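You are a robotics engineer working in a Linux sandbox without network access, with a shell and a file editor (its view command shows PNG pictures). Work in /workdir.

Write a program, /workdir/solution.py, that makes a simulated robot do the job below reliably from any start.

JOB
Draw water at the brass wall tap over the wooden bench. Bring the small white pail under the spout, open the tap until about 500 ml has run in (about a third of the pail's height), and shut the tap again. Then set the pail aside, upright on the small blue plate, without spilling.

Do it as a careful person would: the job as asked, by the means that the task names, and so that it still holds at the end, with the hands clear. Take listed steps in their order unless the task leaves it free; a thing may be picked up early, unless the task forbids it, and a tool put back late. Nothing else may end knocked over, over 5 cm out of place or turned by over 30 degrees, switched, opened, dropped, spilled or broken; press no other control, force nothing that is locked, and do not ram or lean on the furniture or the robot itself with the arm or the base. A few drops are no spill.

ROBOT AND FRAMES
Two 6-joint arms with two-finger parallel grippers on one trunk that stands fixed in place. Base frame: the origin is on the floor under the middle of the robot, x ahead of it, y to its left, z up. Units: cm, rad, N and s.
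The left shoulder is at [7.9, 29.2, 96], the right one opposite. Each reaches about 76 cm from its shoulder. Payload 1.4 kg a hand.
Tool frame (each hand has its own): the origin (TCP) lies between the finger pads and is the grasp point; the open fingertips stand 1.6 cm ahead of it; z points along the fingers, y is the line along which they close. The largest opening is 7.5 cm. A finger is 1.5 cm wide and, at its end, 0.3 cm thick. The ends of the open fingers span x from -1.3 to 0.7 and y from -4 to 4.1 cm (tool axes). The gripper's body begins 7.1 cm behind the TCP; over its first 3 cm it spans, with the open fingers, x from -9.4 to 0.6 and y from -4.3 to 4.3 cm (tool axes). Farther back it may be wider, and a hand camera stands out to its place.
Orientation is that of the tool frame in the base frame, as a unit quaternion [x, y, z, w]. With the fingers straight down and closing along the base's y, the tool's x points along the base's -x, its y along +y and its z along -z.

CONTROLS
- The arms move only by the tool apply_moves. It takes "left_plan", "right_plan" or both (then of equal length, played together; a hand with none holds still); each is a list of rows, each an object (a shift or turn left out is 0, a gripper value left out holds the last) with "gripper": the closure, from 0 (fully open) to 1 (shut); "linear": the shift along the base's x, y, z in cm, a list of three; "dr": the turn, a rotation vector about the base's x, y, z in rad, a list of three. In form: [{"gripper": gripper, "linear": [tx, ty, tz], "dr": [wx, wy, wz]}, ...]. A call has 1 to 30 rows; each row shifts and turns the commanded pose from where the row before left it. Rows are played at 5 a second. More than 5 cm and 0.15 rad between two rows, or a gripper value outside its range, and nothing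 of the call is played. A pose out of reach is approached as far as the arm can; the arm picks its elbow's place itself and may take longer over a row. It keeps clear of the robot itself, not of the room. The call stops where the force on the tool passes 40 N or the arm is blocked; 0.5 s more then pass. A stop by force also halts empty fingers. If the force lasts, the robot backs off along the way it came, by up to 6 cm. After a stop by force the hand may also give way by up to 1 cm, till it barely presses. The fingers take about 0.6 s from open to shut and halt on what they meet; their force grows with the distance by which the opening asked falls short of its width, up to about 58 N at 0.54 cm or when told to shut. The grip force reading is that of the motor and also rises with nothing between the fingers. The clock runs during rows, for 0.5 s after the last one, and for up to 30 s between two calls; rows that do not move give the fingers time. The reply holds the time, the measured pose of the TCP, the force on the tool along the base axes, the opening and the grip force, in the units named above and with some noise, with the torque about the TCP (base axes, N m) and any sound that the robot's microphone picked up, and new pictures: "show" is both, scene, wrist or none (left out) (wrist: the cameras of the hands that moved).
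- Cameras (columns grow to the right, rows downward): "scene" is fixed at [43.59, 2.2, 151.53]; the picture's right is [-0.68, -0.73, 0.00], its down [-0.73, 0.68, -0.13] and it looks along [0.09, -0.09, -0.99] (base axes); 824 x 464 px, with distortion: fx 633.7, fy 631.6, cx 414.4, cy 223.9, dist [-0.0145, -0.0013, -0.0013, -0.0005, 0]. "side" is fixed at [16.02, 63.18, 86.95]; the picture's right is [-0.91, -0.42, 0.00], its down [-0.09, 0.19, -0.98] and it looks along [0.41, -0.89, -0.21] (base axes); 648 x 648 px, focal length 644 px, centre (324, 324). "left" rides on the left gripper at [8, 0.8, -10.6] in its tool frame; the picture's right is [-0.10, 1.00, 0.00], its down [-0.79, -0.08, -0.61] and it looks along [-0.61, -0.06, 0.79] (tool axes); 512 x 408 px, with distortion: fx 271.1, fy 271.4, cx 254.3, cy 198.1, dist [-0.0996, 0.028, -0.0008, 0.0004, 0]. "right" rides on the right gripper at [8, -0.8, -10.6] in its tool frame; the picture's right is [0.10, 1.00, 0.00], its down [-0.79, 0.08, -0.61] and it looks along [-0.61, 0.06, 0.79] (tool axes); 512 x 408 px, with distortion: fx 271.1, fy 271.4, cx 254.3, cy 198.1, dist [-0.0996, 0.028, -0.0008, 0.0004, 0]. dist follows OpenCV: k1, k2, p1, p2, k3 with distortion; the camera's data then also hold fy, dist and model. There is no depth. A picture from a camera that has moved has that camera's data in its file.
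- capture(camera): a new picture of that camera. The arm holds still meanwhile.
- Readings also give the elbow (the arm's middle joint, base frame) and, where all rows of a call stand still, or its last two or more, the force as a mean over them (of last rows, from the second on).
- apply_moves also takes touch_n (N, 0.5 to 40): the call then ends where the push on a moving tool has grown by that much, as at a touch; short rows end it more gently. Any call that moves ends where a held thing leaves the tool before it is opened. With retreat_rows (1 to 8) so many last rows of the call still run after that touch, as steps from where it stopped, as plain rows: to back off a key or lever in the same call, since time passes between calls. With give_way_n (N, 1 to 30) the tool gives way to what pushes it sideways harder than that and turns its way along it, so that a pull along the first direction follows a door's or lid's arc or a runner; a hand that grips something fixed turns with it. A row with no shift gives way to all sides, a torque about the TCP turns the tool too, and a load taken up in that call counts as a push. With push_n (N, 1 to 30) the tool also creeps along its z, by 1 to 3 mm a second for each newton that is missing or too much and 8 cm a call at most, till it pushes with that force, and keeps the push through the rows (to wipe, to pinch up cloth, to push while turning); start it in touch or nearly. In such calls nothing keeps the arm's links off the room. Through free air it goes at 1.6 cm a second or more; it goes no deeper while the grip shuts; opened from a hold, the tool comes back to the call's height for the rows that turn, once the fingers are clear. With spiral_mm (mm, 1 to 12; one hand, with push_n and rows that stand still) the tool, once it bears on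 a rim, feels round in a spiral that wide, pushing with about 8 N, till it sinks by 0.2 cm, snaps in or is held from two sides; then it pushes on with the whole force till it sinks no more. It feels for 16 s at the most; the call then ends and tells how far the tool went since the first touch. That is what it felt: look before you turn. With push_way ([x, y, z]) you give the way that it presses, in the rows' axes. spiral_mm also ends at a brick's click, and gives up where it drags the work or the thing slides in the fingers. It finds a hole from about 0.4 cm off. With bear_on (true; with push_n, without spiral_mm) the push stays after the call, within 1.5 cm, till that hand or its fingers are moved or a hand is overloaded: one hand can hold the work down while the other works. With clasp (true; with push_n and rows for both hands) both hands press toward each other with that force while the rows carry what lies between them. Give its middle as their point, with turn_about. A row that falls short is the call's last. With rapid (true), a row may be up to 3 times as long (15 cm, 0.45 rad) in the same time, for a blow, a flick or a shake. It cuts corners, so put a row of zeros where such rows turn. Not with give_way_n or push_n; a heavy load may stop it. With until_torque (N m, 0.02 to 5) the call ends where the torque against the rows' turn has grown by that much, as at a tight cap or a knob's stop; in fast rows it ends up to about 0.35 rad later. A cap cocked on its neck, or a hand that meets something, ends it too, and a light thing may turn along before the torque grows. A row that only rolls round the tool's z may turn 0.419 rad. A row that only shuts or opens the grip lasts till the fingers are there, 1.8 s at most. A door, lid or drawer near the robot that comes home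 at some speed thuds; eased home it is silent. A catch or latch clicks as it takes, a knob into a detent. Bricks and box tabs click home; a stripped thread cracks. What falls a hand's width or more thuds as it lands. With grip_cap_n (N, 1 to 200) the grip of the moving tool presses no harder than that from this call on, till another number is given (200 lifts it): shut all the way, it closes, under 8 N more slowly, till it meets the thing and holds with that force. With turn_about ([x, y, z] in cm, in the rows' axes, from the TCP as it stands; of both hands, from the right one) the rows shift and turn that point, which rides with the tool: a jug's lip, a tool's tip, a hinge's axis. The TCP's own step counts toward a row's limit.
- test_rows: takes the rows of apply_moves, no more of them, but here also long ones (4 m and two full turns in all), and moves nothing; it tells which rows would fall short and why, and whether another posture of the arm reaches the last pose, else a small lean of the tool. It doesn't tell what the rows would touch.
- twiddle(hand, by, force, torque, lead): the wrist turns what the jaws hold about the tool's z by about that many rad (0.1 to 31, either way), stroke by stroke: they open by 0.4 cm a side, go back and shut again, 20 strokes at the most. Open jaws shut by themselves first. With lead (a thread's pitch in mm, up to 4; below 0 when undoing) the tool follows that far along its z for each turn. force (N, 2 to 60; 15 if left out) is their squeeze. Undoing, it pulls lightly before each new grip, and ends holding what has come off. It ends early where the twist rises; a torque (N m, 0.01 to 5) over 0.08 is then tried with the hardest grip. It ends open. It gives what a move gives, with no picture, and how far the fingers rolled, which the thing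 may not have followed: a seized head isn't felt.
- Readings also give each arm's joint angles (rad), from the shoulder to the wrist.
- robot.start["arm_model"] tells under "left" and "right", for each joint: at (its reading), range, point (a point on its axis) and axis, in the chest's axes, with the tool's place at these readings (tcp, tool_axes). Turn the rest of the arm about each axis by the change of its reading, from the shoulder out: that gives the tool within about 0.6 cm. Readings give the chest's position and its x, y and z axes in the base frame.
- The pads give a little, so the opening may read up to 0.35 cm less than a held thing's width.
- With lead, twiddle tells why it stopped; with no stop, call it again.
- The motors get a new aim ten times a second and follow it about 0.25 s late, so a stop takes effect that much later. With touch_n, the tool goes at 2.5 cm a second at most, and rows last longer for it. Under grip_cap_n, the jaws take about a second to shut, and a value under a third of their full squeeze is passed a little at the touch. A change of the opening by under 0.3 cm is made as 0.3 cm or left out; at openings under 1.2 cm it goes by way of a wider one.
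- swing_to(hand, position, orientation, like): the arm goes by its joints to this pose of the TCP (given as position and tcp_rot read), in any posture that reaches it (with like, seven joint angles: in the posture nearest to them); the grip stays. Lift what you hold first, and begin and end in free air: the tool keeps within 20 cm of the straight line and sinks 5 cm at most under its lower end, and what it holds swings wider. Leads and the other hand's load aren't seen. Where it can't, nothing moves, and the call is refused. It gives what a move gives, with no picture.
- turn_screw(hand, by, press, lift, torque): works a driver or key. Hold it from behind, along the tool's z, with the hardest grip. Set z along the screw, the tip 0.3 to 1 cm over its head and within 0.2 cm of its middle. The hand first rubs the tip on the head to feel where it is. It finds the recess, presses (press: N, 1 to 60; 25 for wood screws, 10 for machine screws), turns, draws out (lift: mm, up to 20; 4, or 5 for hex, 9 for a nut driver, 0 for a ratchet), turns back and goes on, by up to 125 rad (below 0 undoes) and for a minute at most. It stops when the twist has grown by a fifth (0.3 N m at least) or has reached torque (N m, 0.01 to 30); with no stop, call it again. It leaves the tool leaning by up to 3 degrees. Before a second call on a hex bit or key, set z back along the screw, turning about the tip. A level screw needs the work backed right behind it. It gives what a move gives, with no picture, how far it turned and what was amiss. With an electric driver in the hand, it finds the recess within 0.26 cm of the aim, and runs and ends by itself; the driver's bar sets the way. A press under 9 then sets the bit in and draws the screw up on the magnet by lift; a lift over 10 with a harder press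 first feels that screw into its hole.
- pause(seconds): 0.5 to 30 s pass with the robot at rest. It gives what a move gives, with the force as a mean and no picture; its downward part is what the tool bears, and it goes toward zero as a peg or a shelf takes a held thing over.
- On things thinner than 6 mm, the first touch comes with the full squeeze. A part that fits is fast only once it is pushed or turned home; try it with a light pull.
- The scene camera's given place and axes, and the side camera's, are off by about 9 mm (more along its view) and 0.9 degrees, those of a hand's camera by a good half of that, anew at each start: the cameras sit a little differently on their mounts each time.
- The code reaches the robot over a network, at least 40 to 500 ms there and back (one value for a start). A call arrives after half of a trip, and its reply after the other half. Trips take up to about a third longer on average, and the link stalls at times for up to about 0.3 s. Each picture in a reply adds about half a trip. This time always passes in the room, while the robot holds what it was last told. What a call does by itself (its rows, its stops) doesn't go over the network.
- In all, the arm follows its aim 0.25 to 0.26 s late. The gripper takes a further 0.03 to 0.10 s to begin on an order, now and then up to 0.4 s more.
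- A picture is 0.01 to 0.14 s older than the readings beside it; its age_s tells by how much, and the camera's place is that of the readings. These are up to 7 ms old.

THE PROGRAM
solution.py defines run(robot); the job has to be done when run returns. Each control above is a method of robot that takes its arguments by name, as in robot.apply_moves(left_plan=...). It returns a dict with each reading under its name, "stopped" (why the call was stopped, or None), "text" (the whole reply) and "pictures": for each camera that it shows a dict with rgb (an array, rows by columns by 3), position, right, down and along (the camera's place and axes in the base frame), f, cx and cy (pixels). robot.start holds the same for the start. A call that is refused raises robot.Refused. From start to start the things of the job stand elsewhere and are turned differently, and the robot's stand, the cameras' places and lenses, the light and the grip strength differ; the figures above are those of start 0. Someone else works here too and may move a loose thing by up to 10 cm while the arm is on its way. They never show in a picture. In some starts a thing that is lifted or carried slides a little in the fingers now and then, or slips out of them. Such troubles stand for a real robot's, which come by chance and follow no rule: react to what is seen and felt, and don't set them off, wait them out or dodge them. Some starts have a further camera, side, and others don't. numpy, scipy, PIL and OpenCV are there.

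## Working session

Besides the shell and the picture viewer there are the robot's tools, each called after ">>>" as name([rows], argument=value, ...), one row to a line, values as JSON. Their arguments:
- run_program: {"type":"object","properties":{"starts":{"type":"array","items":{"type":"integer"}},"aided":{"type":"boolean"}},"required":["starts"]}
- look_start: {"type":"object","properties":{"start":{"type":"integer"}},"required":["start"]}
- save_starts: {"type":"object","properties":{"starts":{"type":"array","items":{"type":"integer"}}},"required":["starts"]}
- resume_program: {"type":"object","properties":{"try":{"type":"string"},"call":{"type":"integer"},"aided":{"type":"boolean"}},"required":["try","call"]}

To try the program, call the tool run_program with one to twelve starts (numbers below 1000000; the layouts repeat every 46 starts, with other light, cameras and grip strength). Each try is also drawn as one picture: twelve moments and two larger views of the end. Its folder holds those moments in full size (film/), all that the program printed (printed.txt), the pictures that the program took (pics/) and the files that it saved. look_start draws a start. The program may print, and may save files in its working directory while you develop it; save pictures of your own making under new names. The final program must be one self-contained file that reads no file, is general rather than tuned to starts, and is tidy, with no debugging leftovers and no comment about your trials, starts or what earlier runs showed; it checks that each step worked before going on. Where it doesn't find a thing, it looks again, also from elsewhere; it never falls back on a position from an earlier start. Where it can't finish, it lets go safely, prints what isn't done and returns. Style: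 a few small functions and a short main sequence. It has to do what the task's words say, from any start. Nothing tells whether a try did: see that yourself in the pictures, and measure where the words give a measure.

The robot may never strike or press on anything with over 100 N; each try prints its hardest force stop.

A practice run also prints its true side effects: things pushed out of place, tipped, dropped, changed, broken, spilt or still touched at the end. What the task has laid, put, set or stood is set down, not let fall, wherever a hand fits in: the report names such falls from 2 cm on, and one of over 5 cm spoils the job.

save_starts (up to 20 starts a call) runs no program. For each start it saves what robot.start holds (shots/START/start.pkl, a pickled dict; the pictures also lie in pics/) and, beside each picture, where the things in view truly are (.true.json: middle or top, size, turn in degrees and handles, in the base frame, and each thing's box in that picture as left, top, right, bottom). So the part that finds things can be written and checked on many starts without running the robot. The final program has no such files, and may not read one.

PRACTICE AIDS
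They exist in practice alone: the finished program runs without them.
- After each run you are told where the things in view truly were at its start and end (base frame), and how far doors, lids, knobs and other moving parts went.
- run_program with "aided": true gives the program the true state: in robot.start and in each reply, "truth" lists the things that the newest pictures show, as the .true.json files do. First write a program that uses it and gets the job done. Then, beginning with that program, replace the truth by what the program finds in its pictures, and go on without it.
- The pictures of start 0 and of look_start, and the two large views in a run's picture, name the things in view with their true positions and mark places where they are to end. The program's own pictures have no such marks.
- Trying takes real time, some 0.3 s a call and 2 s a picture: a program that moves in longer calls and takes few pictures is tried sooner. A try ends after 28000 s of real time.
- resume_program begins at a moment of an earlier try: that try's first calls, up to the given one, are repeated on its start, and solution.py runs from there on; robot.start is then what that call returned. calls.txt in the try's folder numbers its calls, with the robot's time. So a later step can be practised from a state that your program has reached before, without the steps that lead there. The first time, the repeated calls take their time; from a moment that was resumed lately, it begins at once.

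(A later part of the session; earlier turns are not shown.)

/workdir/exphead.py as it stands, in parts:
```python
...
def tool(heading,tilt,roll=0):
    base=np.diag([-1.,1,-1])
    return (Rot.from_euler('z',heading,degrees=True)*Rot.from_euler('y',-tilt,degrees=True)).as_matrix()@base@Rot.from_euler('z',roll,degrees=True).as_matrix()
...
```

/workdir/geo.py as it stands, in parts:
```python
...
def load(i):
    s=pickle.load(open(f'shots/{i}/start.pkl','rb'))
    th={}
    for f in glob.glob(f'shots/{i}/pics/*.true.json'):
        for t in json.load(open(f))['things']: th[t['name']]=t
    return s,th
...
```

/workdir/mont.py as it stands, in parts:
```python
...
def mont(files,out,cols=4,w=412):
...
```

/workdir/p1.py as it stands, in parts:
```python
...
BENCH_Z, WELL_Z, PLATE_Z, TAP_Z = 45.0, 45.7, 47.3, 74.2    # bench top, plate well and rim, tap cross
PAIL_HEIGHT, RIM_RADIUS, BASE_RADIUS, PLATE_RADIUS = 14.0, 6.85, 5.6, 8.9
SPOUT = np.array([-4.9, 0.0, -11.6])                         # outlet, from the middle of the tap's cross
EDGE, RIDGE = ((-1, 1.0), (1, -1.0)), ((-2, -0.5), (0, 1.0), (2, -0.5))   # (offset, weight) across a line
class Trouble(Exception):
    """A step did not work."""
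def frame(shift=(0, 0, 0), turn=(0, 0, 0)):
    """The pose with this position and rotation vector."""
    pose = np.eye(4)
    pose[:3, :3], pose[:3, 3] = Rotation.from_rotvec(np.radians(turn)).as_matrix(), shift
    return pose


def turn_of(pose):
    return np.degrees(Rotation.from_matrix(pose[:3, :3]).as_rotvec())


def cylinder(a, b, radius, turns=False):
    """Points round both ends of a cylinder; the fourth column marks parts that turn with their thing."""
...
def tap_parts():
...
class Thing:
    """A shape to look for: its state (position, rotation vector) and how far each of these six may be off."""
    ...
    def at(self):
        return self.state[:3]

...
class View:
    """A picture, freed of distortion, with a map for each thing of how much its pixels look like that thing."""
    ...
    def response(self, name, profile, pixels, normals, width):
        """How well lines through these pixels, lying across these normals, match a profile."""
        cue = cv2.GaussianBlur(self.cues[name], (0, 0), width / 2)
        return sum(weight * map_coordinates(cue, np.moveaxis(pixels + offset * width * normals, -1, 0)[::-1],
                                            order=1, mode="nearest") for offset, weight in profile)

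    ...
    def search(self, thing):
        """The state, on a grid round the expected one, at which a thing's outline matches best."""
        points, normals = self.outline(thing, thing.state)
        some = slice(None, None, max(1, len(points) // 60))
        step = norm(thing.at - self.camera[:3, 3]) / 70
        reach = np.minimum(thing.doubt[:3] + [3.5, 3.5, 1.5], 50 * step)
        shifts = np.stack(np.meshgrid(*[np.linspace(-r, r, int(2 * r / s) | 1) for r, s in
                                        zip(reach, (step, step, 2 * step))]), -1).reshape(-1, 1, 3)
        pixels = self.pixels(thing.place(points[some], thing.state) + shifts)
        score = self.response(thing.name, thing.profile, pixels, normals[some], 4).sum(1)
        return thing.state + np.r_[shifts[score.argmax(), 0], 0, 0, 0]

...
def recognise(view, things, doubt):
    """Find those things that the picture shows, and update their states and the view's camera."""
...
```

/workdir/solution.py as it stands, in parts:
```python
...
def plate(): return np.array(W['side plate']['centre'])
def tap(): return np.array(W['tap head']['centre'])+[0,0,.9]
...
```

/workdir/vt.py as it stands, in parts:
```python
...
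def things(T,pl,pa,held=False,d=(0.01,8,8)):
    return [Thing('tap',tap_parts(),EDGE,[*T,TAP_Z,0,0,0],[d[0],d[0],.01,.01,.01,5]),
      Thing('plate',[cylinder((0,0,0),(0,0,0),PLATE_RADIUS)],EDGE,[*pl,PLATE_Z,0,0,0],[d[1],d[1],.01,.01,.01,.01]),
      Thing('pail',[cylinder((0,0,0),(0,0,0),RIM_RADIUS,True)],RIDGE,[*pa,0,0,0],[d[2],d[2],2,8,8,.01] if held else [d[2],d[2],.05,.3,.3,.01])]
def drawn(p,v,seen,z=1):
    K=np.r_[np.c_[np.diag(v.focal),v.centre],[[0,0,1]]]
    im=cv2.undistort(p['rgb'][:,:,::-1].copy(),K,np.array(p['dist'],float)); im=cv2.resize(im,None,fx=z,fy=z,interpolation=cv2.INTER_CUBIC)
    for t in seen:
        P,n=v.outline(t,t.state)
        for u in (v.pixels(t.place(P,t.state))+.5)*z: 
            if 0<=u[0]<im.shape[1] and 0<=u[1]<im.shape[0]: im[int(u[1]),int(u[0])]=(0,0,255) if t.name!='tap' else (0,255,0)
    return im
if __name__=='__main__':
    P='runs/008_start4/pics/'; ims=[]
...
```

```bash
cd /workdir && python3 - <<'E'
s=open('p1.py').read()
a=s.index("        step = norm(thing.at"); b=s.index("        return thing.state + np.r_[shifts")
s=s[:a]+'''        distance = norm(thing.at - self.camera[:3, 3])
        step = max(0.5, distance / 70)
        shifts = np.stack(np.meshgrid(*[np.linspace(-reach, reach, int(2 * reach / step) | 1)
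                                        for reach in thing.doubt[:3] + 3.5]), -1).reshape(-1, 1, 3)
        pixels = self.pixels(thing.place(points[some], thing.state) + shifts)
        score = self.response(thing.name, thing.profile, pixels, normals[some], 250 * step / distance).sum(1)
'''+s[b:]
open('p1.py','w').write(s)
E
python3 vt.py
cat > p2.py <<'E'


def find_fingertips(view, tool, width):
    """Where the fingertips really stand, as a shift from where this tool pose puts them; None if unclear."""
    expected = np.array([[0.7, side * (width / 2 + 0.15), 1.6, 1] for side in (-1, 1)]) @ tool[:3].T
    rays = []
    for u, v in view.pixels(expected).round().astype(int):
        dark = (view.light[v - 25:v + 30, u - 25:u + 26] < -0.6) & (view.cues["tap"][v - 25:v + 30, u - 25:u + 26] < 0.5)
        labels = cv2.connectedComponents(dark.astype(np.uint8))[1]
        rows, columns = np.nonzero(dark & np.isin(labels, labels[-1]))
        if len(rows) < 30 or rows.min() == 0:
            return None
        tip = np.array([u - 25 + columns[rows <= rows.min() + 1].mean(), v - 25 + rows.min()])
        rays.append(view.camera[:3, :3] @ np.r_[(tip - view.centre) / view.focal, 1])
    depths = np.linalg.lstsq(np.c_[-rays[0], rays[1]], expected[1] - expected[0], rcond=None)[0]
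    shift = (view.camera[:3, 3] + depths @ rays / 2 - expected.mean(0)) @ tool[:3, :3]
    return shift if norm(shift) < 2 else None


# ---------------------------------------------------------------- moving

def aim(position, heading, tilt):
    """A tool pose with the fingers swung up from straight down by tilt, toward heading."""
    return frame(position, (0, 0, heading)) @ frame(turn=(0, 180 - tilt, 0))


def bearing(way):
    return np.degrees(np.arctan2(way[1], way[0]))


class Hand:
    """One arm. fix is the true tool pose, and load the held pail's pose, each within the tool pose as read."""

    def __init__(self, job, side):
        self.job, self.side, self.sign = job, side, 1 if side == "left" else -1
        self.shoulder = np.array([7.9, 29.2 * self.sign])
        self.fix, self.load = np.eye(4), None

    @property
    def width(self):
        return self.job.readings[self.side + "_grip_width"]

    def read(self):
        turn = Rotation.from_quat(self.job.readings[self.side + "_tcp_rot"]).as_rotvec()
        return frame(self.job.readings[self.side + "_position"], np.degrees(turn))

    def play(self, rows, **options):
        return self.job.note(self.job.robot.apply_moves(**{self.side + "_plan": rows}, **options))

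    def grip(self, width):
        self.play([{"gripper": 1 - width / 7.5}])

    def follow(self, poses, pace=1.0, **options):
        """Move through these poses (as read), easing in and out."""
        start = self.read()
        way = np.array([np.r_[pose[:3, 3], turn_of(pose @ inv(start))] for pose in [start, *poses]])
        legs = np.diff(way, axis=0)
        effort = np.r_[0, np.cumsum(np.maximum(norm(legs[:, :3], axis=1) / 2.8, norm(legs[:, 3:], axis=1) / 5))]
        count = int(min(effort[-1] / pace + 2.5, 30))
        eased = min(effort[-1], 30) * (1 - np.cos(np.linspace(0, np.pi, count + 1))) / 2
        way = np.transpose([np.interp(eased, effort, column) for column in way.T])
        turns = Rotation.from_rotvec(np.radians(way[:, 3:]))
        rows = zip(np.diff(way[:, :3], axis=0).tolist(), (turns[1:] * turns[:-1].inv()).as_rotvec().tolist())
        return self.play([{"linear": shift, "dr": turn} for shift, turn in rows], **options)

    def go(self, *poses, point=None, pace=1.0, within=1.5, **options):
        """Take a point of the hand through these true poses, and make up for the arm's lag at the last."""
        poses = [pose @ inv(self.fix if point is None else point) for pose in poses]
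        for _ in range(4):
            if self.follow(poses, pace, **options)["stopped"]:
                raise Trouble(f"the {self.side} arm met something")
            poses, off = poses[-1:], inv(poses[-1]) @ self.read()
            if norm(off[:3, 3]) < within and norm(turn_of(off)) < 1 + 2 * within:
                break

    def heading(self, place):
        """The way to face a place from which the arm is neither stretched nor cramped."""
        way = place[:2] - self.shoulder
        return bearing(way) + self.sign * np.clip(1.5 * (norm(way) - 46), -30, 18)

    def watch(self, place, back=22, above=26, aside=0):
        """Put the camera so far back from and above a place that it shows clear of the fingers."""
        way = place[:2] - self.shoulder
        back = norm(way) - np.clip(norm(way) - back, 16, 47)
        pose = aim(place + [0, 0, above], bearing(way) + aside, 71 - bearing((back, above)))
        pose[:3, 3] -= frame(turn=(0, 0, bearing(way) + aside))[:3, 0] * back
        self.go(pose @ frame((-8, 0, 10.6)))

    def rest(self):
        self.go(aim((30, 30 * self.sign, 88), 0, 10))

    def let_go(self):
        """Open the fingers and draw them back along themselves."""
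        self.load = None
        self.grip(4)
        self.go(frame((0, 0, 3)) @ self.read() @ self.fix @ frame((0, 0, -7)), pace=0.5)


# ---------------------------------------------------------------- the job

STANDING, CARRIED = (9, 9, 0.4, 1, 1, 0.01), (2, 2, 1.5, 6, 6, 0.01)     # doubts about the pail's state
OPENING, FLOW = 35, 38.0


class Job:
    def __init__(self, robot):
        self.robot, self.readings = robot, robot.start
        self.left, self.right = Hand(self, "left"), Hand(self, "right")
        ring = lambda radius: [cylinder((0, 0, 0), (0, 0, 0), radius, True)]
        self.tap = Thing("tap", tap_parts(), EDGE, (64, 0, TAP_Z, 0, 0, 0), (15, 20, 0.01, 0.01, 0.01, 1))
        self.plate = Thing("plate", ring(PLATE_RADIUS), EDGE, (48, 0, PLATE_Z, 0, 0, 0), (22, 42, 0.01, 0.01, 0.01, 0.01))
        self.pail = Thing("pail", ring(RIM_RADIUS), RIDGE, (48, -5, BENCH_Z + PAIL_HEIGHT, 0, 0, 0), (22, 42, *STANDING[2:]))
        self.volume = 0.0

    def note(self, reply):
        """Keep a reply's readings, and follow the pail in the hand that holds it."""
        self.readings = reply
        for hand in (self.left, self.right):
            if hand.load is not None:
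                pose = hand.read() @ hand.load
                self.pail.state, self.pail.doubt = np.r_[pose[:3, 3], turn_of(pose)], np.array(CARRIED)
                if hand.width < 0.25:
                    hand.load = None
                    raise Trouble("the pail slipped from the fingers")
        return reply

    def other(self, hand):
        return self.left if hand is self.right else self.right

    def look(self, hand):
        """Take a picture with this hand's camera and learn from it where the things and the hand are."""
        picture = hand.play([{"linear": [0, 0, 0]}], show="wrist")["pictures"][hand.side]
        axes = Rotation.from_matrix(np.transpose([picture["right"], picture["down"], picture["along"]]))
        mount = inv(hand.read()) @ frame(picture["position"], np.degrees(axes.as_rotvec()))
        view = View(picture, hand.read() @ hand.fix @ mount)
        view.seen = recognise(view, [self.tap, self.plate, self.pail], [1.0] * 3 + [2.5] * 3)
        hand.fix = inv(hand.read()) @ view.camera @ inv(mount)
        for thing in view.seen:
            thing.doubt[:2] = np.minimum(thing.doubt[:2], 0.01 if thing is self.tap else 9)
        holder = self.other(hand)
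        if holder.load is not None:
            holder.load = inv(holder.read()) @ frame(self.pail.at, self.pail.state[3:])
        return view

    def see(self, hand, thing, back=22, above=26):
        """Look at a thing, from other places too if need be."""
        for farther, aside in ((0, 0), (5, 20), (5, -20), (14, 0)):
            hand.watch(thing.at, back + farther, above + farther, aside)
            view = self.look(hand)
            if thing in view.seen:
                return view
        raise Trouble(f"the {thing.name} was not found")

    def survey(self):
        self.left.rest()
        self.right.grip(7.5)
        seen = set()
        for place in ((55, -8, 55), (55, 5, 60), (42, -25, 52), (42, 10, 50)):
            self.right.watch(np.array(place), 32, 40)
            seen.update(self.look(self.right).seen)
            if len(seen) == 3:
                return
        raise Trouble("tap, plate and pail were not all found")

    def spout(self):
        return (self.tap.at + SPOUT)[:2]

    def carried(self, hand, place):
        """The pail's pose when carried at this place: just clear of bench and plate, and ducking under the spout."""
        over_plate = np.interp(norm(place - self.plate.at[:2]), (16.5, 20), (1, 0))
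        way = self.spout() - place
        lean = 22 * over_plate * np.interp(norm(way), (3.5, 6, 9.5, 14), (0, 1, 1, 0))
        lowest = 1.5 + BENCH_Z + over_plate * (PLATE_Z - BENCH_Z)
        height = lowest + PAIL_HEIGHT * np.cos(np.radians(lean)) + BASE_RADIUS * np.sin(np.radians(lean))
        return frame((*place, height), lean * np.cross((0, 0, 1), (*way, 0)) / norm(way)) @ frame(turn=(0, 0, hand.heading(place)))

    def carry(self, hand, place):
        """Carry the pail to a place, and have the other hand's camera check it there."""
        way = np.linspace(self.pail.at[:2], place, 25)
        hand.go(*[self.carried(hand, step) for step in way], point=hand.load, pace=0.35, within=0.6)
        return self.see(self.other(hand), self.pail)

    def take(self, hand):
        """Pinch the pail's wall on this hand's side, and lift."""
        self.other(hand).rest()
        hand.grip(6)
        for _ in range(4):
            before, heading = self.pail.at.copy(), hand.heading(self.pail.at)
            hand.go(frame(before, (0, 0, heading)) @ aim((-4, 3.5 * hand.sign, 6), 0, 33))
            if self.pail not in self.look(hand).seen:
                self.see(hand, self.pail)
            elif norm(self.pail.at - before) < 2.5:
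                break
        else:
            raise Trouble("the pail was not found")
        pail = frame(self.pail.at, self.pail.state[3:]) @ frame(turn=(0, 0, heading))
        pinch = pail @ frame((0.8, 6.5 * hand.sign, -3), (-5.7 * hand.sign, 0, 0))
        hand.go(pinch @ aim((-3, 0, 6.5), 0, 55), within=0.8)
        hand.go(pinch @ aim((0, 0, 0), 0, 55), pace=0.4, within=0.5)
        hand.grip(0)
        if not 0.25 < hand.width < 1.3:
            raise Trouble("the fingers missed the pail's rim")
        hand.load = inv(hand.read()) @ pail
        self.carry(hand, self.pail.at[:2])

    def set_down(self, hand, place, floor):
        """Stand the pail at a place, on a surface of this height, and let go of it."""
        for _ in range(3):
            self.carry(hand, place())
            if norm(self.pail.at[:2] - place()) < 0.8:
                break
        standing = frame((*place(), floor + PAIL_HEIGHT), (0, 0, hand.heading(place())))
        hand.go(frame((0, 0, -0.3)) @ standing, point=hand.load, pace=0.2, within=0.8)
        self.see(self.other(hand), self.pail)
        self.pail.state[3:], self.pail.doubt = 0, np.array(STANDING)
        hand.let_go()
        hand.rest()

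    def free_spot(self):
        """The place on the bench nearest to the pail where either hand can pinch it."""
        x, y = np.meshgrid(self.tap.at[0] + np.arange(-25, -5), np.arange(-35, 25))
        spots = np.c_[x.ravel(), y.ravel()]
        away = lambda place: norm(spots - place[:2], axis=1)
        lack = np.max([away(self.left.shoulder) - 52, away(self.right.shoulder) - 56,
                       18.5 - away(self.plate.at), 16 - away(self.spout()), 0 * x.ravel()], axis=0)
        return spots[np.argmin(30 * lack + away(self.pail.at))]

    def fetch(self):
        """Get the pail into the left hand; the right hand first passes it over if it stands too far off."""
        if norm(self.pail.at[:2] - self.left.shoulder) > 57:
            self.take(self.right)
            spot = self.free_spot()
            self.set_down(self.right, lambda: spot, BENCH_Z)
        self.take(self.left)

    def before_spout(self, distance):
        heading = np.radians(self.left.heading(self.spout()) - 10)
        return self.spout() - distance * np.array([np.cos(heading), np.sin(heading)])

    def draw(self, seconds):
        """Take the tap's front rod, open the tap for so long and shut it."""
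        hand, tips = self.right, np.eye(4)
        hand.grip(4.5)
        for back in (10, 7):
            hand.go(aim(self.tap.at + (-back, 0, 1), 0, 66), point=hand.fix @ tips, within=0.8)
            view = self.look(hand)
            shift = find_fingertips(view, hand.read() @ hand.fix, hand.width)
            print("tips", shift)
            if self.tap not in view.seen or shift is None:
                raise Trouble("the tap was not seen between the fingers")
            tips = frame(shift)
        hand.go(aim(self.tap.at + (-3.4, 0, 0.2), 0, 66), point=hand.fix @ tips, pace=0.4, within=0.25)
        hand.grip(0)
        if not 0.6 < hand.width < 1.4:
            raise Trouble("the fingers missed the tap")
        axis = (hand.read() @ inv(hand.read() @ hand.fix @ tips) @ frame(self.tap.at))[:3, 3]
        swing = lambda angle: frame(axis, (0, 0, angle)) @ frame(-axis) @ shut
        shut = hand.read()
        try:
            hand.follow([swing(angle) for angle in np.linspace(0, OPENING, 6)[1:]])
            self.look(hand)
            self.note(self.robot.pause(seconds=seconds))
        finally:
            hand.follow([swing(angle) for angle in np.linspace(OPENING, -12, 7)[1:]])
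            self.look(hand)
        hand.let_go()

    def fill(self):
        self.carry(self.left, self.before_spout(14))
        for _ in range(3):
            self.carry(self.left, self.before_spout(3))
            if norm(self.pail.at[:2] - self.before_spout(3)) < 1:
                break
        self.see(self.right, self.pail, 15, 26)
        for seconds in (4, 4):
            self.draw(seconds)
            self.see(self.right, self.pail, 15, 26)

    def serve(self):
        if norm(self.plate.at[:2] - self.spout()) > 12:
            self.carry(self.left, self.before_spout(12))
        self.see(self.right, self.plate, 30, 30)
        self.set_down(self.left, lambda: self.plate.at[:2], WELL_Z)
        self.see(self.right, self.pail)


def run(robot):
    job = Job(robot)
    job.survey()
    job.fetch()
    job.fill()
    job.serve()
E
cat > dbg.py <<'E'


# ---- debugging appendix
import pickle, sys, traceback
np.set_printoptions(precision=2, suppress=True, linewidth=200)
TR = {}; LOG = []; N = [0]
def _caller():
    return '<'.join(f.name for f in traceback.extract_stack()[::-1][2:7] if f.name not in ('_go','_follow','_look','_play','_run','<module>','run','see','go'))
_note0 = Job.note
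def _note(self, reply):
    N[0] += 1
    ex = [l for l in reply['text'].split('\n') if not l.startswith(('left_', 'right_', 'chest', 'clock')) and 'joints allow' not in l]
    if ex or reply['stopped']: print('    TEXT', N[0], reply['stopped'], str(ex)[:330])
    if reply.get('pictures'): TR.update({t['name']: t for t in reply.get('truth') or []}); self.fresh = [t['name'] for t in reply.get('truth') or []]
    return _note0(self, reply)
Job.note = _note
_follow0 = Hand.follow
def _follow(self, poses, *a, **k):
    r = _follow0(self, poses, *a, **k); R = self.read(); s = self.side
    print(' %3d %s t%.1f' % (N[0], s[0], r['clock']), _caller()[:22], 'to', poses[-1][:3, 3], 'err', R[:3, 3] - poses[-1][:3, 3], turn_of(R @ inv(poses[-1])).round(1), 'F', r[s + '_ft_force'], 'M', r[s + '_moment'], 'w', self.width, 'el', r[s + '_joint angles'][3])
    return r
Hand.follow = _follow
_grip0 = Hand.grip
def _grip(self, w):
    _grip0(self, w); print(' %3d %s grip' % (N[0], self.side[0]), w, '->', self.width, self.job.readings[self.side + '_finger_force'])
Hand.grip = _grip
_look0 = Job.look
def _look(self, hand):
    prior = dict(fix=hand.fix.copy(), things=[(t.state.copy(), t.doubt.copy()) for t in (self.tap, self.plate, self.pail)], side=hand.side)
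    v = _look0(self, hand)
    prior.update(n=N[0], read=hand.read(), width=hand.width, who=_caller(), clock=self.readings['clock'], truth={k: TR[k] for k in self.fresh}, post=[t.state.copy() for t in (self.tap, self.plate, self.pail)], camera=v.camera)
    LOG.append(prior)
    T = hand.read() @ hand.fix
    print('LOOK %d %s t%.1f' % (N[0], hand.side, self.readings['clock']), _caller()[:30], {k: float(x) for k, x in v.shares.items()}, 'fix', T[:3, 3] - hand.read()[:3, 3], turn_of(T @ inv(hand.read())))
    off = np.array(TR['tap head']['centre'][:2] + [0]) - [*self.tap.at[:2], 0] if 'tap head' in TR else np.zeros(3)
    o = '        '
    if self.tap in v.seen: o += 'head %.1f (true %s) anchor %s ' % (self.tap.state[5], TR.get('tap head', {}).get('now'), off[:2])
    if self.plate in v.seen: o += 'plate %s true %s ' % ((self.plate.at + off)[:2], TR.get('side plate', {}).get('centre'))
    if self.pail in v.seen:
        P = frame(self.pail.at, self.pail.state[3:]); t = TR.get('small berry pail', {})
        o += 'pail %s lean %.1f true %s %s' % (P[:3, 3] - 7 * P[:3, 2] + off, np.degrees(np.arccos(P[2, 2])), t.get('centre'), t.get('tilt'))
    print(o)
    return v
Job.look = _look
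_run = run
def run(robot):
    TR.clear(); LOG.clear(); N[0] = 0
    TR.update({t['name']: t for t in robot.start.get('truth') or []})
    try: _run(robot)
    except Exception: traceback.print_exc(file=sys.stdout)
    pickle.dump(LOG, open('log.pkl', 'wb'))
E
cat p1.py p2.py dbg.py > solution.py; python3 -c "import solution"
```

```text
003_right {'tap': np.float64(0.93), 'plate': np.float64(0.94), 'pail': np.float64(0.62)} 6.2s dp [-0.05  0.02  0.57] dr [-2.04 -3.1  -5.57]
      tap [71.09 -3.3  74.2   0.   -0.    0.15]
      plate [60.65  4.24 47.3  -0.   -0.   -0.  ]
      pail [ 60.52 -24.52  59.     0.02   0.04  -0.  ]
006_right {'tap': np.float64(0.95), 'plate': np.float64(1.0), 'pail': np.float64(0.97)} 7.0s dp [-0.04  0.    0.91] dr [ 0.47 -0.96 -2.22]
      tap [69.72 -0.49 74.2   0.    0.    4.85]
      plate [58.78  6.9  47.3   0.   -0.   -0.  ]
      pail [ 60.17 -21.62  59.01  -0.03   0.03   0.  ]
009_right {'tap': np.float64(0.71), 'plate': np.float64(0.0), 'pail': np.float64(0.52)} 0.9s dp [-0.53  0.82 -0.28] dr [ 2.9  -0.98 -2.09]
      tap [69.1  -0.   74.2   0.   -0.    4.01]
      pail [ 58.72 -20.81  59.01   0.09   0.02   0.  ]
013_right {'tap': np.float64(0.32), 'plate': np.float64(0.0), 'pail': np.float64(0.72)} 0.8s dp [-0.01  0.01 -0.49] dr [ 2.52 -1.26  0.08]
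      pail [ 58.42 -21.62  59.    -0.03   0.02  -0.  ]
033_right {'tap': np.float64(0.89), 'plate': np.float64(0.59), 'pail': np.float64(0.92)} 0.6s dp [-0.85 -0.81  1.29] dr [-0.93 -1.06 -2.23]
      tap [69.1   0.   74.2  -0.    0.    2.28]
      plate [57.85  7.3  47.3   0.   -0.    0.  ]
      pail [49.14 -9.87 59.   -0.05  0.    0.  ]
037_left {'tap': np.float64(0.91), 'plate': np.float64(0.0), 'pail': np.float64(0.45)} 1.1s dp [-0.98 -0.47  0.54] dr [-2.29 -6.17  1.59]
      tap [69.1   0.   74.2  -0.   -0.    2.88]
040_left {'tap': np.float64(0.73), 'plate': np.float64(0.0), 'pail': np.float64(0.3)} 1.1s dp [-0.62 -0.4   0.69] dr [-2.27 -5.95  1.53]
      tap [69.1   0.   74.2   0.   -0.   -1.18]
058_right {'tap': np.float64(0.87), 'plate': np.float64(0.16), 'pail': np.float64(0.67)} 0.7s dp [-1.94  1.23  0.59] dr [-0.03 -0.71 -4.36]
      tap [69.1  -0.   74.2  -0.    0.    2.79]
      pail [53.3   4.34 64.17 -6.64 -7.06 -0.  ]
069_right {'tap': np.float64(0.82), 'plate': np.float64(0.28), 'pail': np.float64(0.66)} 0.7s dp [-2.2   1.21  0.6 ] dr [ 0.13 -0.74 -4.5 ]
      tap [69.1  -0.   74.2   0.    0.    2.71]
      pail [61.23  2.36 62.08 -4.34  1.98  0.  ]
075_right {'tap': np.float64(0.8), 'plate': np.float64(0.0), 'pail': np.float64(0.06)} 0.9s dp [-0.81  1.11 -0.72] dr [ 4.4  -3.5  -1.23]
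      tap [69.1  -0.   74.2  -0.    0.    4.19]
097_right {'tap': np.float64(0.77), 'plate': np.float64(0.0), 'pail': np.float64(0.05)} 0.9s dp [-0.82  1.18 -0.61] dr [ 4.21 -3.31 -1.44]
      tap [69.1 -0.  74.2  0.  -0.   3.9]
152_right {'tap': np.float64(0.64), 'plate': np.float64(0.66), 'pail': np.float64(0.7)} 0.7s dp [-2.17  0.79  0.62] dr [ 0.14 -0.55 -4.83]
      tap [69.1 -0.  74.2 -0.  -0.   0.8]
      plate [61.69  6.94 47.3   0.    0.    0.  ]
      pail [60.71  7.64 60.96 -0.01  2.95 -0.  ]
```

>>> run_program(starts=[1], aided=true)

```text
start 1: the program ran to its end; ended at 60 s after 28 calls; force stops 0; side effects: small berry pail is still touched; picture: runs/010_start1/film.png
truly, at the start (base frame, cm): small berry pail middle [42.1, -13.6, 52.0], turned -152.0 degrees; side plate middle [43.0, 21.5, 46.2], turned -26.0 degrees; shower flow control middle [58.9, -22.5, 104.0], turned to 0.0 degrees (shut 0.0, open 90.0); tap head middle [59.1, 0.0, 73.5], turned to 0.0 degrees (shut 0.0, open 85.0)
truly, at the end (base frame, cm): small berry pail middle [51.2, 0.6, 53.6], turned -140.0 degrees; side plate middle [43.0, 21.5, 46.2], turned -26.0 degrees; tap head middle [59.1, 0.0, 73.5], turned to 0.0 degrees (shut 0.0, open 85.0); dining bench middle [44.0, -5.8, 22.5], turned -90.0 degrees; shower flow control middle [58.9, -22.5, 104.0], turned to 0.0 degrees (shut 0.0, open 90.0)
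truly, parts that move: shower flow control turns from 0 (shut) to 90 (open) degrees: 0 at the start, 0 to 0 on the way, 0 at the end; tap head turns from 0 (shut) to 85 (open) degrees: 0 at the start, 0 to 0 on the way, 0 at the end
21.5, 46.2] pail [ 41.42 -12.97  54.09] lean 2.7 true [41.8, -12.8, 53.5] 2
  17 l t37.2 carry<fill to [47.39 10.18 58.97] err [ 0.65 -0.77  1.41] [-0.9 -0.6  0.1] F [0.4, 0.1, -0.3] M [0.07, 0.01, 0.09] w 0.84 el 1.934
  18 l t38.6 carry<fill to [47.39 10.18 58.97] err [-0.11 -0.    0.11] [-0.4 -0.5 -0.1] F [0.0, -1.3, 1.4] M [0.05, 0.06, 0.04] w 0.84 el 1.941
  19 r t40.8 watch<carry<fill to [35.4  -1.58 81.51] err [ 0.02 -0.08  0.05] [ 0.  -0.6  0.3] F [-4.0, -2.2, -0.2] M [0.04, -0.02, -0.05] w 7.5 el 1.899
LOOK 20 right t41.6 carry<fill {'tap': 0.7, 'plate': 0.55, 'pail': 0.74} fix [ 0.95 -0.95 -0.3 ] [-3.18 -1.27  0.92]
        head 0.3 (true 0.0) anchor [-1.5   0.94] plate [44.17 21.48] true [43.0, 21.5, 46.2] pail [42.77  6.44 55.72] lean 1.1 true [42.1, 6.2, 55.6] 1
  21 l t48.6 carry<fill to [54.5   5.78 56.84] err [0.15 0.12 0.15] [ 0.3 -0.6 -0.6] F [-1.6, 2.6, 2.2] M [0.04, -0.08, -0.1] w 0.78 el 1.489
  22 r t50.3 watch<carry<fill to [43.39 -4.24 79.93] err [-0.09  0.25  0.15] [0.1 0.2 0.9] F [-7.7, -4.9, 1.7] M [0.04, -0.06, 0.07] w 7.5 el 1.66
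LOOK 23 right t51.2 carry<fill {'tap': 0.71, 'plate': 0.99, 'pail': 0.7} fix [ 0.45 -0.87  0.13] [-2.9  -0.42  1.77]
        head 0.6 (true 0.0) anchor [-1.5   0.94] plate [43.53 21.67] true [43.0, 21.5, 46.2] pail [51.55  0.93 53.95] lean 2.9 true [51.2, 0.6, 53.7] 2
  24 r t53.3 watch<fill to [47.98 -1.83 77.9 ] err [-0.1   0.11  0.05] [0.1 0.  0. ] F [-9.9, -6.7, 1.6] M [0.04, -0.04, 0.1] w 7.5 el 0.99
LOOK 25 right t54.1 fill {'tap': 0.67, 'plate': 0.99, 'pail': 0.73} fix [ 0.64 -0.9   0.44] [-2.62  0.31  2.12]
        head 0.5 (true 0.0) anchor [-1.5   0.94] plate [43.42 21.63] true [43.0, 21.5, 46.2] pail [51.45  0.95 53.71] lean 2.1 true [51.2, 0.6, 53.6] 2
  26 r grip 4.5 -> 4.5 0.0
  27 r t59.5 draw<fill to [50.94  0.17 74.91] err [ 0.31 -0.21  0.14] [ 0.6  0.1 -0.4] F [-0.4, -1.0, 2.4] M [0.0, 0.09, 0.05] w 4.5 el 1.88
LOOK 28 right t60.3 draw<fill {'tap': 0.44, 'plate': 0.0, 'pail': 0.09} fix [-0.34 -1.11  0.28] [-2.88  1.73 -0.44]
        
tips [-0.65 -0.93  0.29]
Traceback (most recent call last):
  File "solution.py", line 516, in run
    try: _run(robot)
         ~~~~^^^^^^^
  File "solution.py", line 466, in run
    job.fill()
    ~~~~~~~~^^
  File "solution.py", line 451, in fill
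    self.draw(seconds)
    ~~~~~~~~~^^^^^^^^^
  File "solution.py", line 425, in draw
    raise Trouble("the tap was not seen between the fingers")
<run_path>.Trouble: the tap was not seen between the fingers
```

```bash
cd /workdir && cat > rv.py <<'E'
"""python3 rv.py run [call numbers]: redo the vision of a run's looks and draw it"""
import sys,glob,pickle,time,importlib; from vt import *
def looks(run):
    L=pickle.load(open(glob.glob(f'runs/{run}*/log.pkl')[0],'rb')); d=glob.glob(f'runs/{run}*')[0]
    fs=sorted(f for f in glob.glob(d+'/pics/*.png') if not f.split('/')[-1].startswith('000'))
    for l,f in zip(L,fs[-len(L):]):
        l['file']=f; yield l
def redo(l):
    p=pic(l['file']); C=l['read']@l['fix']@inv(l['read'])@cam(p); v=View(p,C)
    th=things((0,0),(0,0),(0,0,0))
    for t,(s,d) in zip(th,l['things']): t.state,t.doubt=s.copy(),d.copy()
    v.seen=recognise(v,th,[1.]*3+[2.5]*3); v.things=th
    return p,v
if __name__=='__main__':
    ims=[]
    for l in looks(sys.argv[1]):
        if len(sys.argv)>2 and str(l['n']) not in sys.argv[2:]: continue
        p,v=redo(l); im=drawn(p,v,v.seen); print(l['n'],l['file'],l['who'],{k:float(x) for k,x in v.shares.items()})
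        cv2.putText(im,f"{l['n']} {l['who'][:20]} "+' '.join('%.2f'%x for x in v.shares.values()),(3,400),0,.45,(0,255,0),1); ims.append(im)
    mont(ims,'v/a.png',3 if len(ims)<=12 else 4,512 if len(ims)<=12 else 400)
E
head -40 runs/010_start1/printed.txt; python3 rv.py 010
```

```text
   1 l t2.0 rest<survey to [30. 30. 88.] err [ 0.07 -0.09 -0.04] [0.3 0.4 0.1] F [4.2, -1.1, 0.4] M [0.03, 0.07, 0.07] w 7.5 el 2.248
   2 r grip 7.5 -> 7.5 0.1
   3 r t5.1 watch<survey to [ 35.94 -16.58  87.71] err [-0.03  0.01 -0.23] [-0.3  0.5 -0.1] F [4.1, 1.3, 0.9] M [-0.08, 0.05, -0.02] w 7.5 el 2.079
LOOK 4 right t5.9 survey<_run_code {'tap': 0.95, 'plate': 1.0, 'pail': 0.84} fix [-0.12 -0.16  0.44] [-2.96  0.17  1.43]
        head -0.1 (true 0.0) anchor [-1.5   0.94] plate [43.63 21.46] true [43.0, 21.5, 46.2] pail [ 42.01 -13.22  52.07] lean 0.5 true [42.1, -13.6, 52.0] 0
   5 r t11.5 rest<take<fetch to [ 30.12 -29.89  87.54] err [0.18 0.01 0.21] [-0.3 -0.8 -0.1] F [1.9, 0.0, 0.1] M [-0.05, -0.05, 0.0] w 7.5 el 2.285
   6 l grip 6 -> 6.0 0.0
   7 l t17.0 take<fetch to [42.23 -8.96 65.07] err [ 0.15 -0.11  0.59] [-1.1 -0.   0.3] F [-3.7, 4.1, 3.3] M [-0.11, -0.01, 0.04] w 6.0 el 1.445
LOOK 8 left t18.0 take<fetch {'tap': 0.29, 'plate': 0.0, 'pail': 0.81} fix [ 0.13 -0.13  0.32] [-1.14 -2.06 -0.23]
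        pail [ 41.13 -12.7   52.1 ] lean 0.2 true [42.1, -13.6, 52.0] 0
   9 l t20.9 take<fetch to [44.91 -6.52 62.22] err [ 0.1  -0.24  0.14] [ 0.6 -0.4 -0.1] F [1.1, -1.7, 2.6] M [0.07, 0.04, 0.06] w 6.0 el 1.705
  10 l t23.2 take<fetch to [46.99 -8.78 55.76] err [-0.08  0.13 -0.  ] [ 0.2 -0.3 -0.3] F [-1.6, 2.6, 2.9] M [-0.01, -0.1, 0.04] w 6.0 el 1.356
  11 l grip 0 -> 0.86 56.3
  12 l t25.6 carry<take<fetch to [47.02 -8.78 57.09] err [-0.42  0.58 -1.32] [0.3 0.6 0.5] F [3.3, -4.9, -8.1] M [-0.03, -0.11, 0.13] w 0.86 el 1.382
  13 l t27.1 carry<take<fetch to [47.02 -8.78 57.09] err [-0.55  0.57 -1.  ] [ 1.3  1.4 -0.2] F [1.4, -1.1, -4.1] M [0.0, -0.05, 0.06] w 0.86 el 1.388
  14 l t28.3 carry<take<fetch to [47.02 -8.78 57.09] err [-0.09  0.02 -0.02] [ 0.3  0.4 -0.2] F [1.8, -1.9, -5.1] M [0.07, 0.02, 0.0] w 0.86 el 1.393
  15 r t30.3 watch<carry<take to [ 32.93 -17.82  79.07] err [ 0.05 -0.04  0.15] [ 0.5  0.1 -0.5] F [-0.6, -0.9, 1.6] M [-0.04, 0.06, -0.01] w 7.5 el 2.438
LOOK 16 right t31.1 carry<take<fetch {'tap': 0.85, 'plate': 0.89, 'pail': 0.7} fix [-0.23 -0.55  0.42] [-3.3  -0.33  1.19]
        head 0.0 (true 0.0) anchor [-1.5   0.94] plate [43.29 20.72] true [43.0, 21.5, 46.2] pail [ 41.42 -12.97  54.09] lean 2.7 true [41.8, -12.8, 53.5] 2
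  17 l t37.2 carry<fill to [47.39 10.18 58.97] err [ 0.65 -0.77  1.41] [-0.9 -0.6  0.1] F [0.4, 0.1, -0.3] M [0.07, 0.01, 0.09] w 0.84 el 1.934
  18 l t38.6 carry<fill to [47.39 10.18 58.97] err [-0.11 -0.    0.11] [-0.4 -0.5 -0.1] F [0.0, -1.3, 1.4] M [0.05, 0.06, 0.04] w 0.84 el 1.941
  19 r t40.8 watch<carry<fill to [35.4  -1.58 81.51] err [ 0.02 -0.08  0.05] [ 0.  -0.6  0.3] F [-4.0, -2.2, -0.2] M [0.04, -0.02, -0.05] w 7.5 el 1.899
LOOK 20 right t41.6 carry<fill {'tap': 0.7, 'plate': 0.55, 'pail': 0.74} fix [ 0.95 -0.95 -0.3 ] [-3.18 -1.27  0.92]
        head 0.3 (true 0.0) anchor [-1.5   0.94] plate [44.17 21.48] true [43.0, 21.5, 46.2] pail [42.77  6.44 55.72] lean 1.1 true [42.1, 6.2, 55.6] 1
  21 l t48.6 carry<fill to [54.5   5.78 56.84] err [0.15 0.12 0.15] [ 0.3 -0.6 -0.6] F [-1.6, 2.6, 2.2] M [0.04, -0.08, -0.1] w 0.78 el 1.489
  22 r t50.3 watch<carry<fill to [43.39 -4.24 79.93] err [-0.09  0.25  0.15] [0.1 0.2 0.9] F [-7.7, -4.9, 1.7] M [0.04, -0.06, 0.07] w 7.5 el 1.66
LOOK 23 right t51.2 carry<fill {'tap': 0.71, 'plate': 0.99, 'pail': 0.7} fix [ 0.45 -0.87  0.13] [-2.9  -0.42  1.77]
        head 0.6 (true 0.0) anchor [-1.5   0.94] plate [43.53 21.67] true [43.0, 21.5, 46.2] pail [51.55  0.93 53.95] lean 2.9 true [51.2, 0.6, 53.7] 2
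  24 r t53.3 watch<fill to [47.98 -1.83 77.9 ] err [-0.1   0.11  0.05] [0.1 0.  0. ] F [-9.9, -6.7, 1.6] M [0.04, -0.04, 0.1] w 7.5 el 0.99
LOOK 25 right t54.1 fill {'tap': 0.67, 'plate': 0.99, 'pail': 0.73} fix [ 0.64 -0.9   0.44] [-2.62  0.31  2.12]
        head 0.5 (true 0.0) anchor [-1.5   0.94] plate [43.42 21.63] true [43.0, 21.5, 46.2] pail [51.45  0.95 53.71] lean 2.1 true [51.2, 0.6, 53.6] 2
  26 r grip 4.5 -> 4.5 0.0
  27 r t59.5 draw<fill to [50.94  0.17 74.91] err [ 0.31 -0.21  0.14] [ 0.6  0.1 -0.4] F [-0.4, -1.0, 2.4] M [0.0, 0.09, 0.05] w 4.5 el 1.88
LOOK 28 right t60.3 draw<fill {'tap': 0.44, 'plate': 0.0, 'pail': 0.09} fix [-0.34 -1.11  0.28] [-2.88  1.73 -0.44]
        
tips [-0.65 -0.93  0.29]
Traceback (most recent call last):
  File "solution.py", line 516, in run
    try: _run(robot)
         ~~~~^^^^^^^
4 runs/010_start1/pics/005_right.png survey<_run_code {'tap': 0.95, 'plate': 1.0, 'pail': 0.84}
8 runs/010_start1/pics/011_left.png take<fetch {'tap': 0.29, 'plate': 0.0, 'pail': 0.81}
16 runs/010_start1/pics/021_right.png carry<take<fetch {'tap': 0.85, 'plate': 0.89, 'pail': 0.7}
20 runs/010_start1/pics/026_right.png carry<fill {'tap': 0.7, 'plate': 0.55, 'pail': 0.74}
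23 runs/010_start1/pics/030_right.png carry<fill {'tap': 0.71, 'plate': 0.99, 'pail': 0.71}
25 runs/010_start1/pics/032_right.png fill {'tap': 0.67, 'plate': 0.99, 'pail': 0.73}
28 runs/010_start1/pics/037_right.png draw<fill {'tap': 0.44, 'plate': 0.0, 'pail': 0.07}
```

View /workdir/v/a.png

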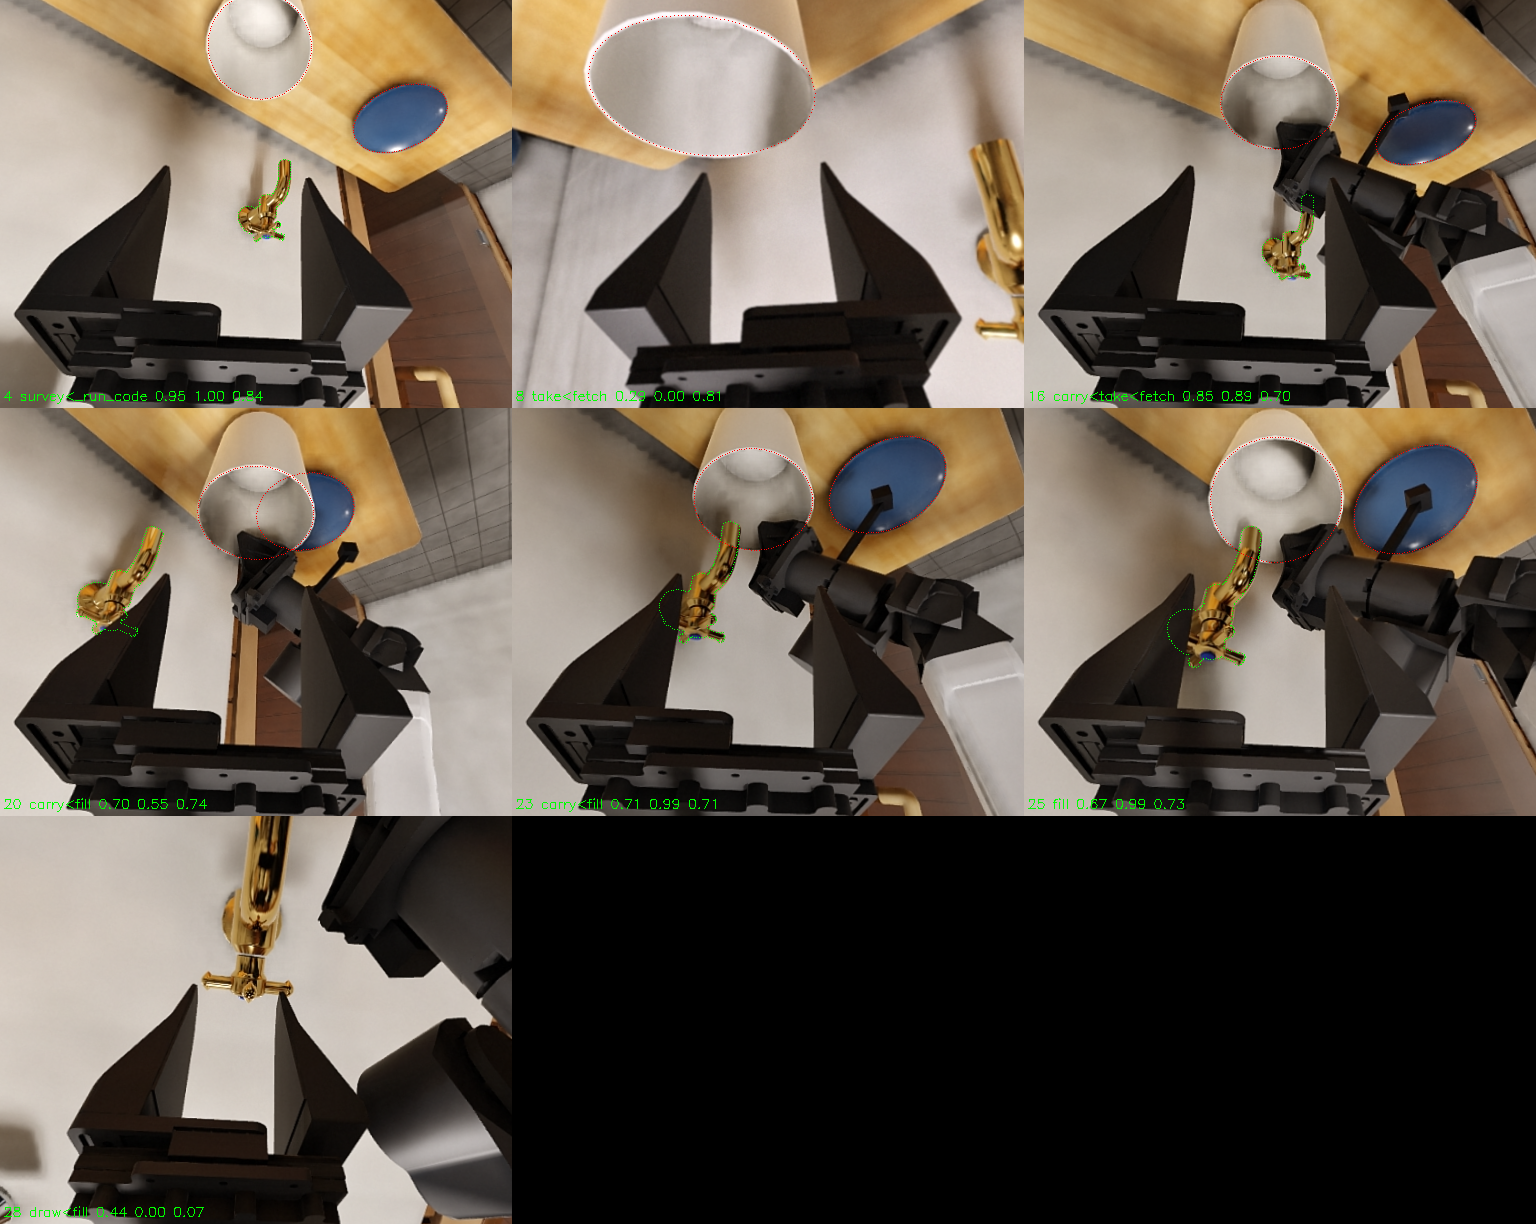

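```bash
cd /workdir && cat > t.py <<'E'
from rv import *
l=list(looks('010'))[-1]
p=pic(l['file']); C=l['read']@l['fix']@inv(l['read'])@cam(p); v=View(p,C)
th=things((0,0),(0,0),(0,0,0))
for t,(s,d) in zip(th,l['things']): t.state,t.doubt=s.copy(),d.copy()
t=th[0]; ims=[drawn(p,v,[t],2)[:500,260:760]]
s0=t.state.copy(); s=v.search(t); print(s0,s); t.state=s; ims.append(drawn(p,v,[t],2)[:500,260:760]); t.state=s0
x,sh=fit(v,C,[t],np.r_[np.zeros((1,6)),[s]],[1.]*3+[2.5]*3); print(x,sh); t.state=x[1]; ims.append(drawn(p,v,[t],2)[:500,260:760])
mont(ims,'v/a.png',3,500)
E
python3 t.py
```

```text
[60.6  -0.94 74.2   0.    0.    0.51] [59.6  -1.44 75.2   0.    0.    0.51]
[[ 0.97 -1.62  0.53 -1.59 -0.83 -0.98]
 [60.6  -0.94 74.2   0.    0.    0.68]] 0.4444444444444444
```

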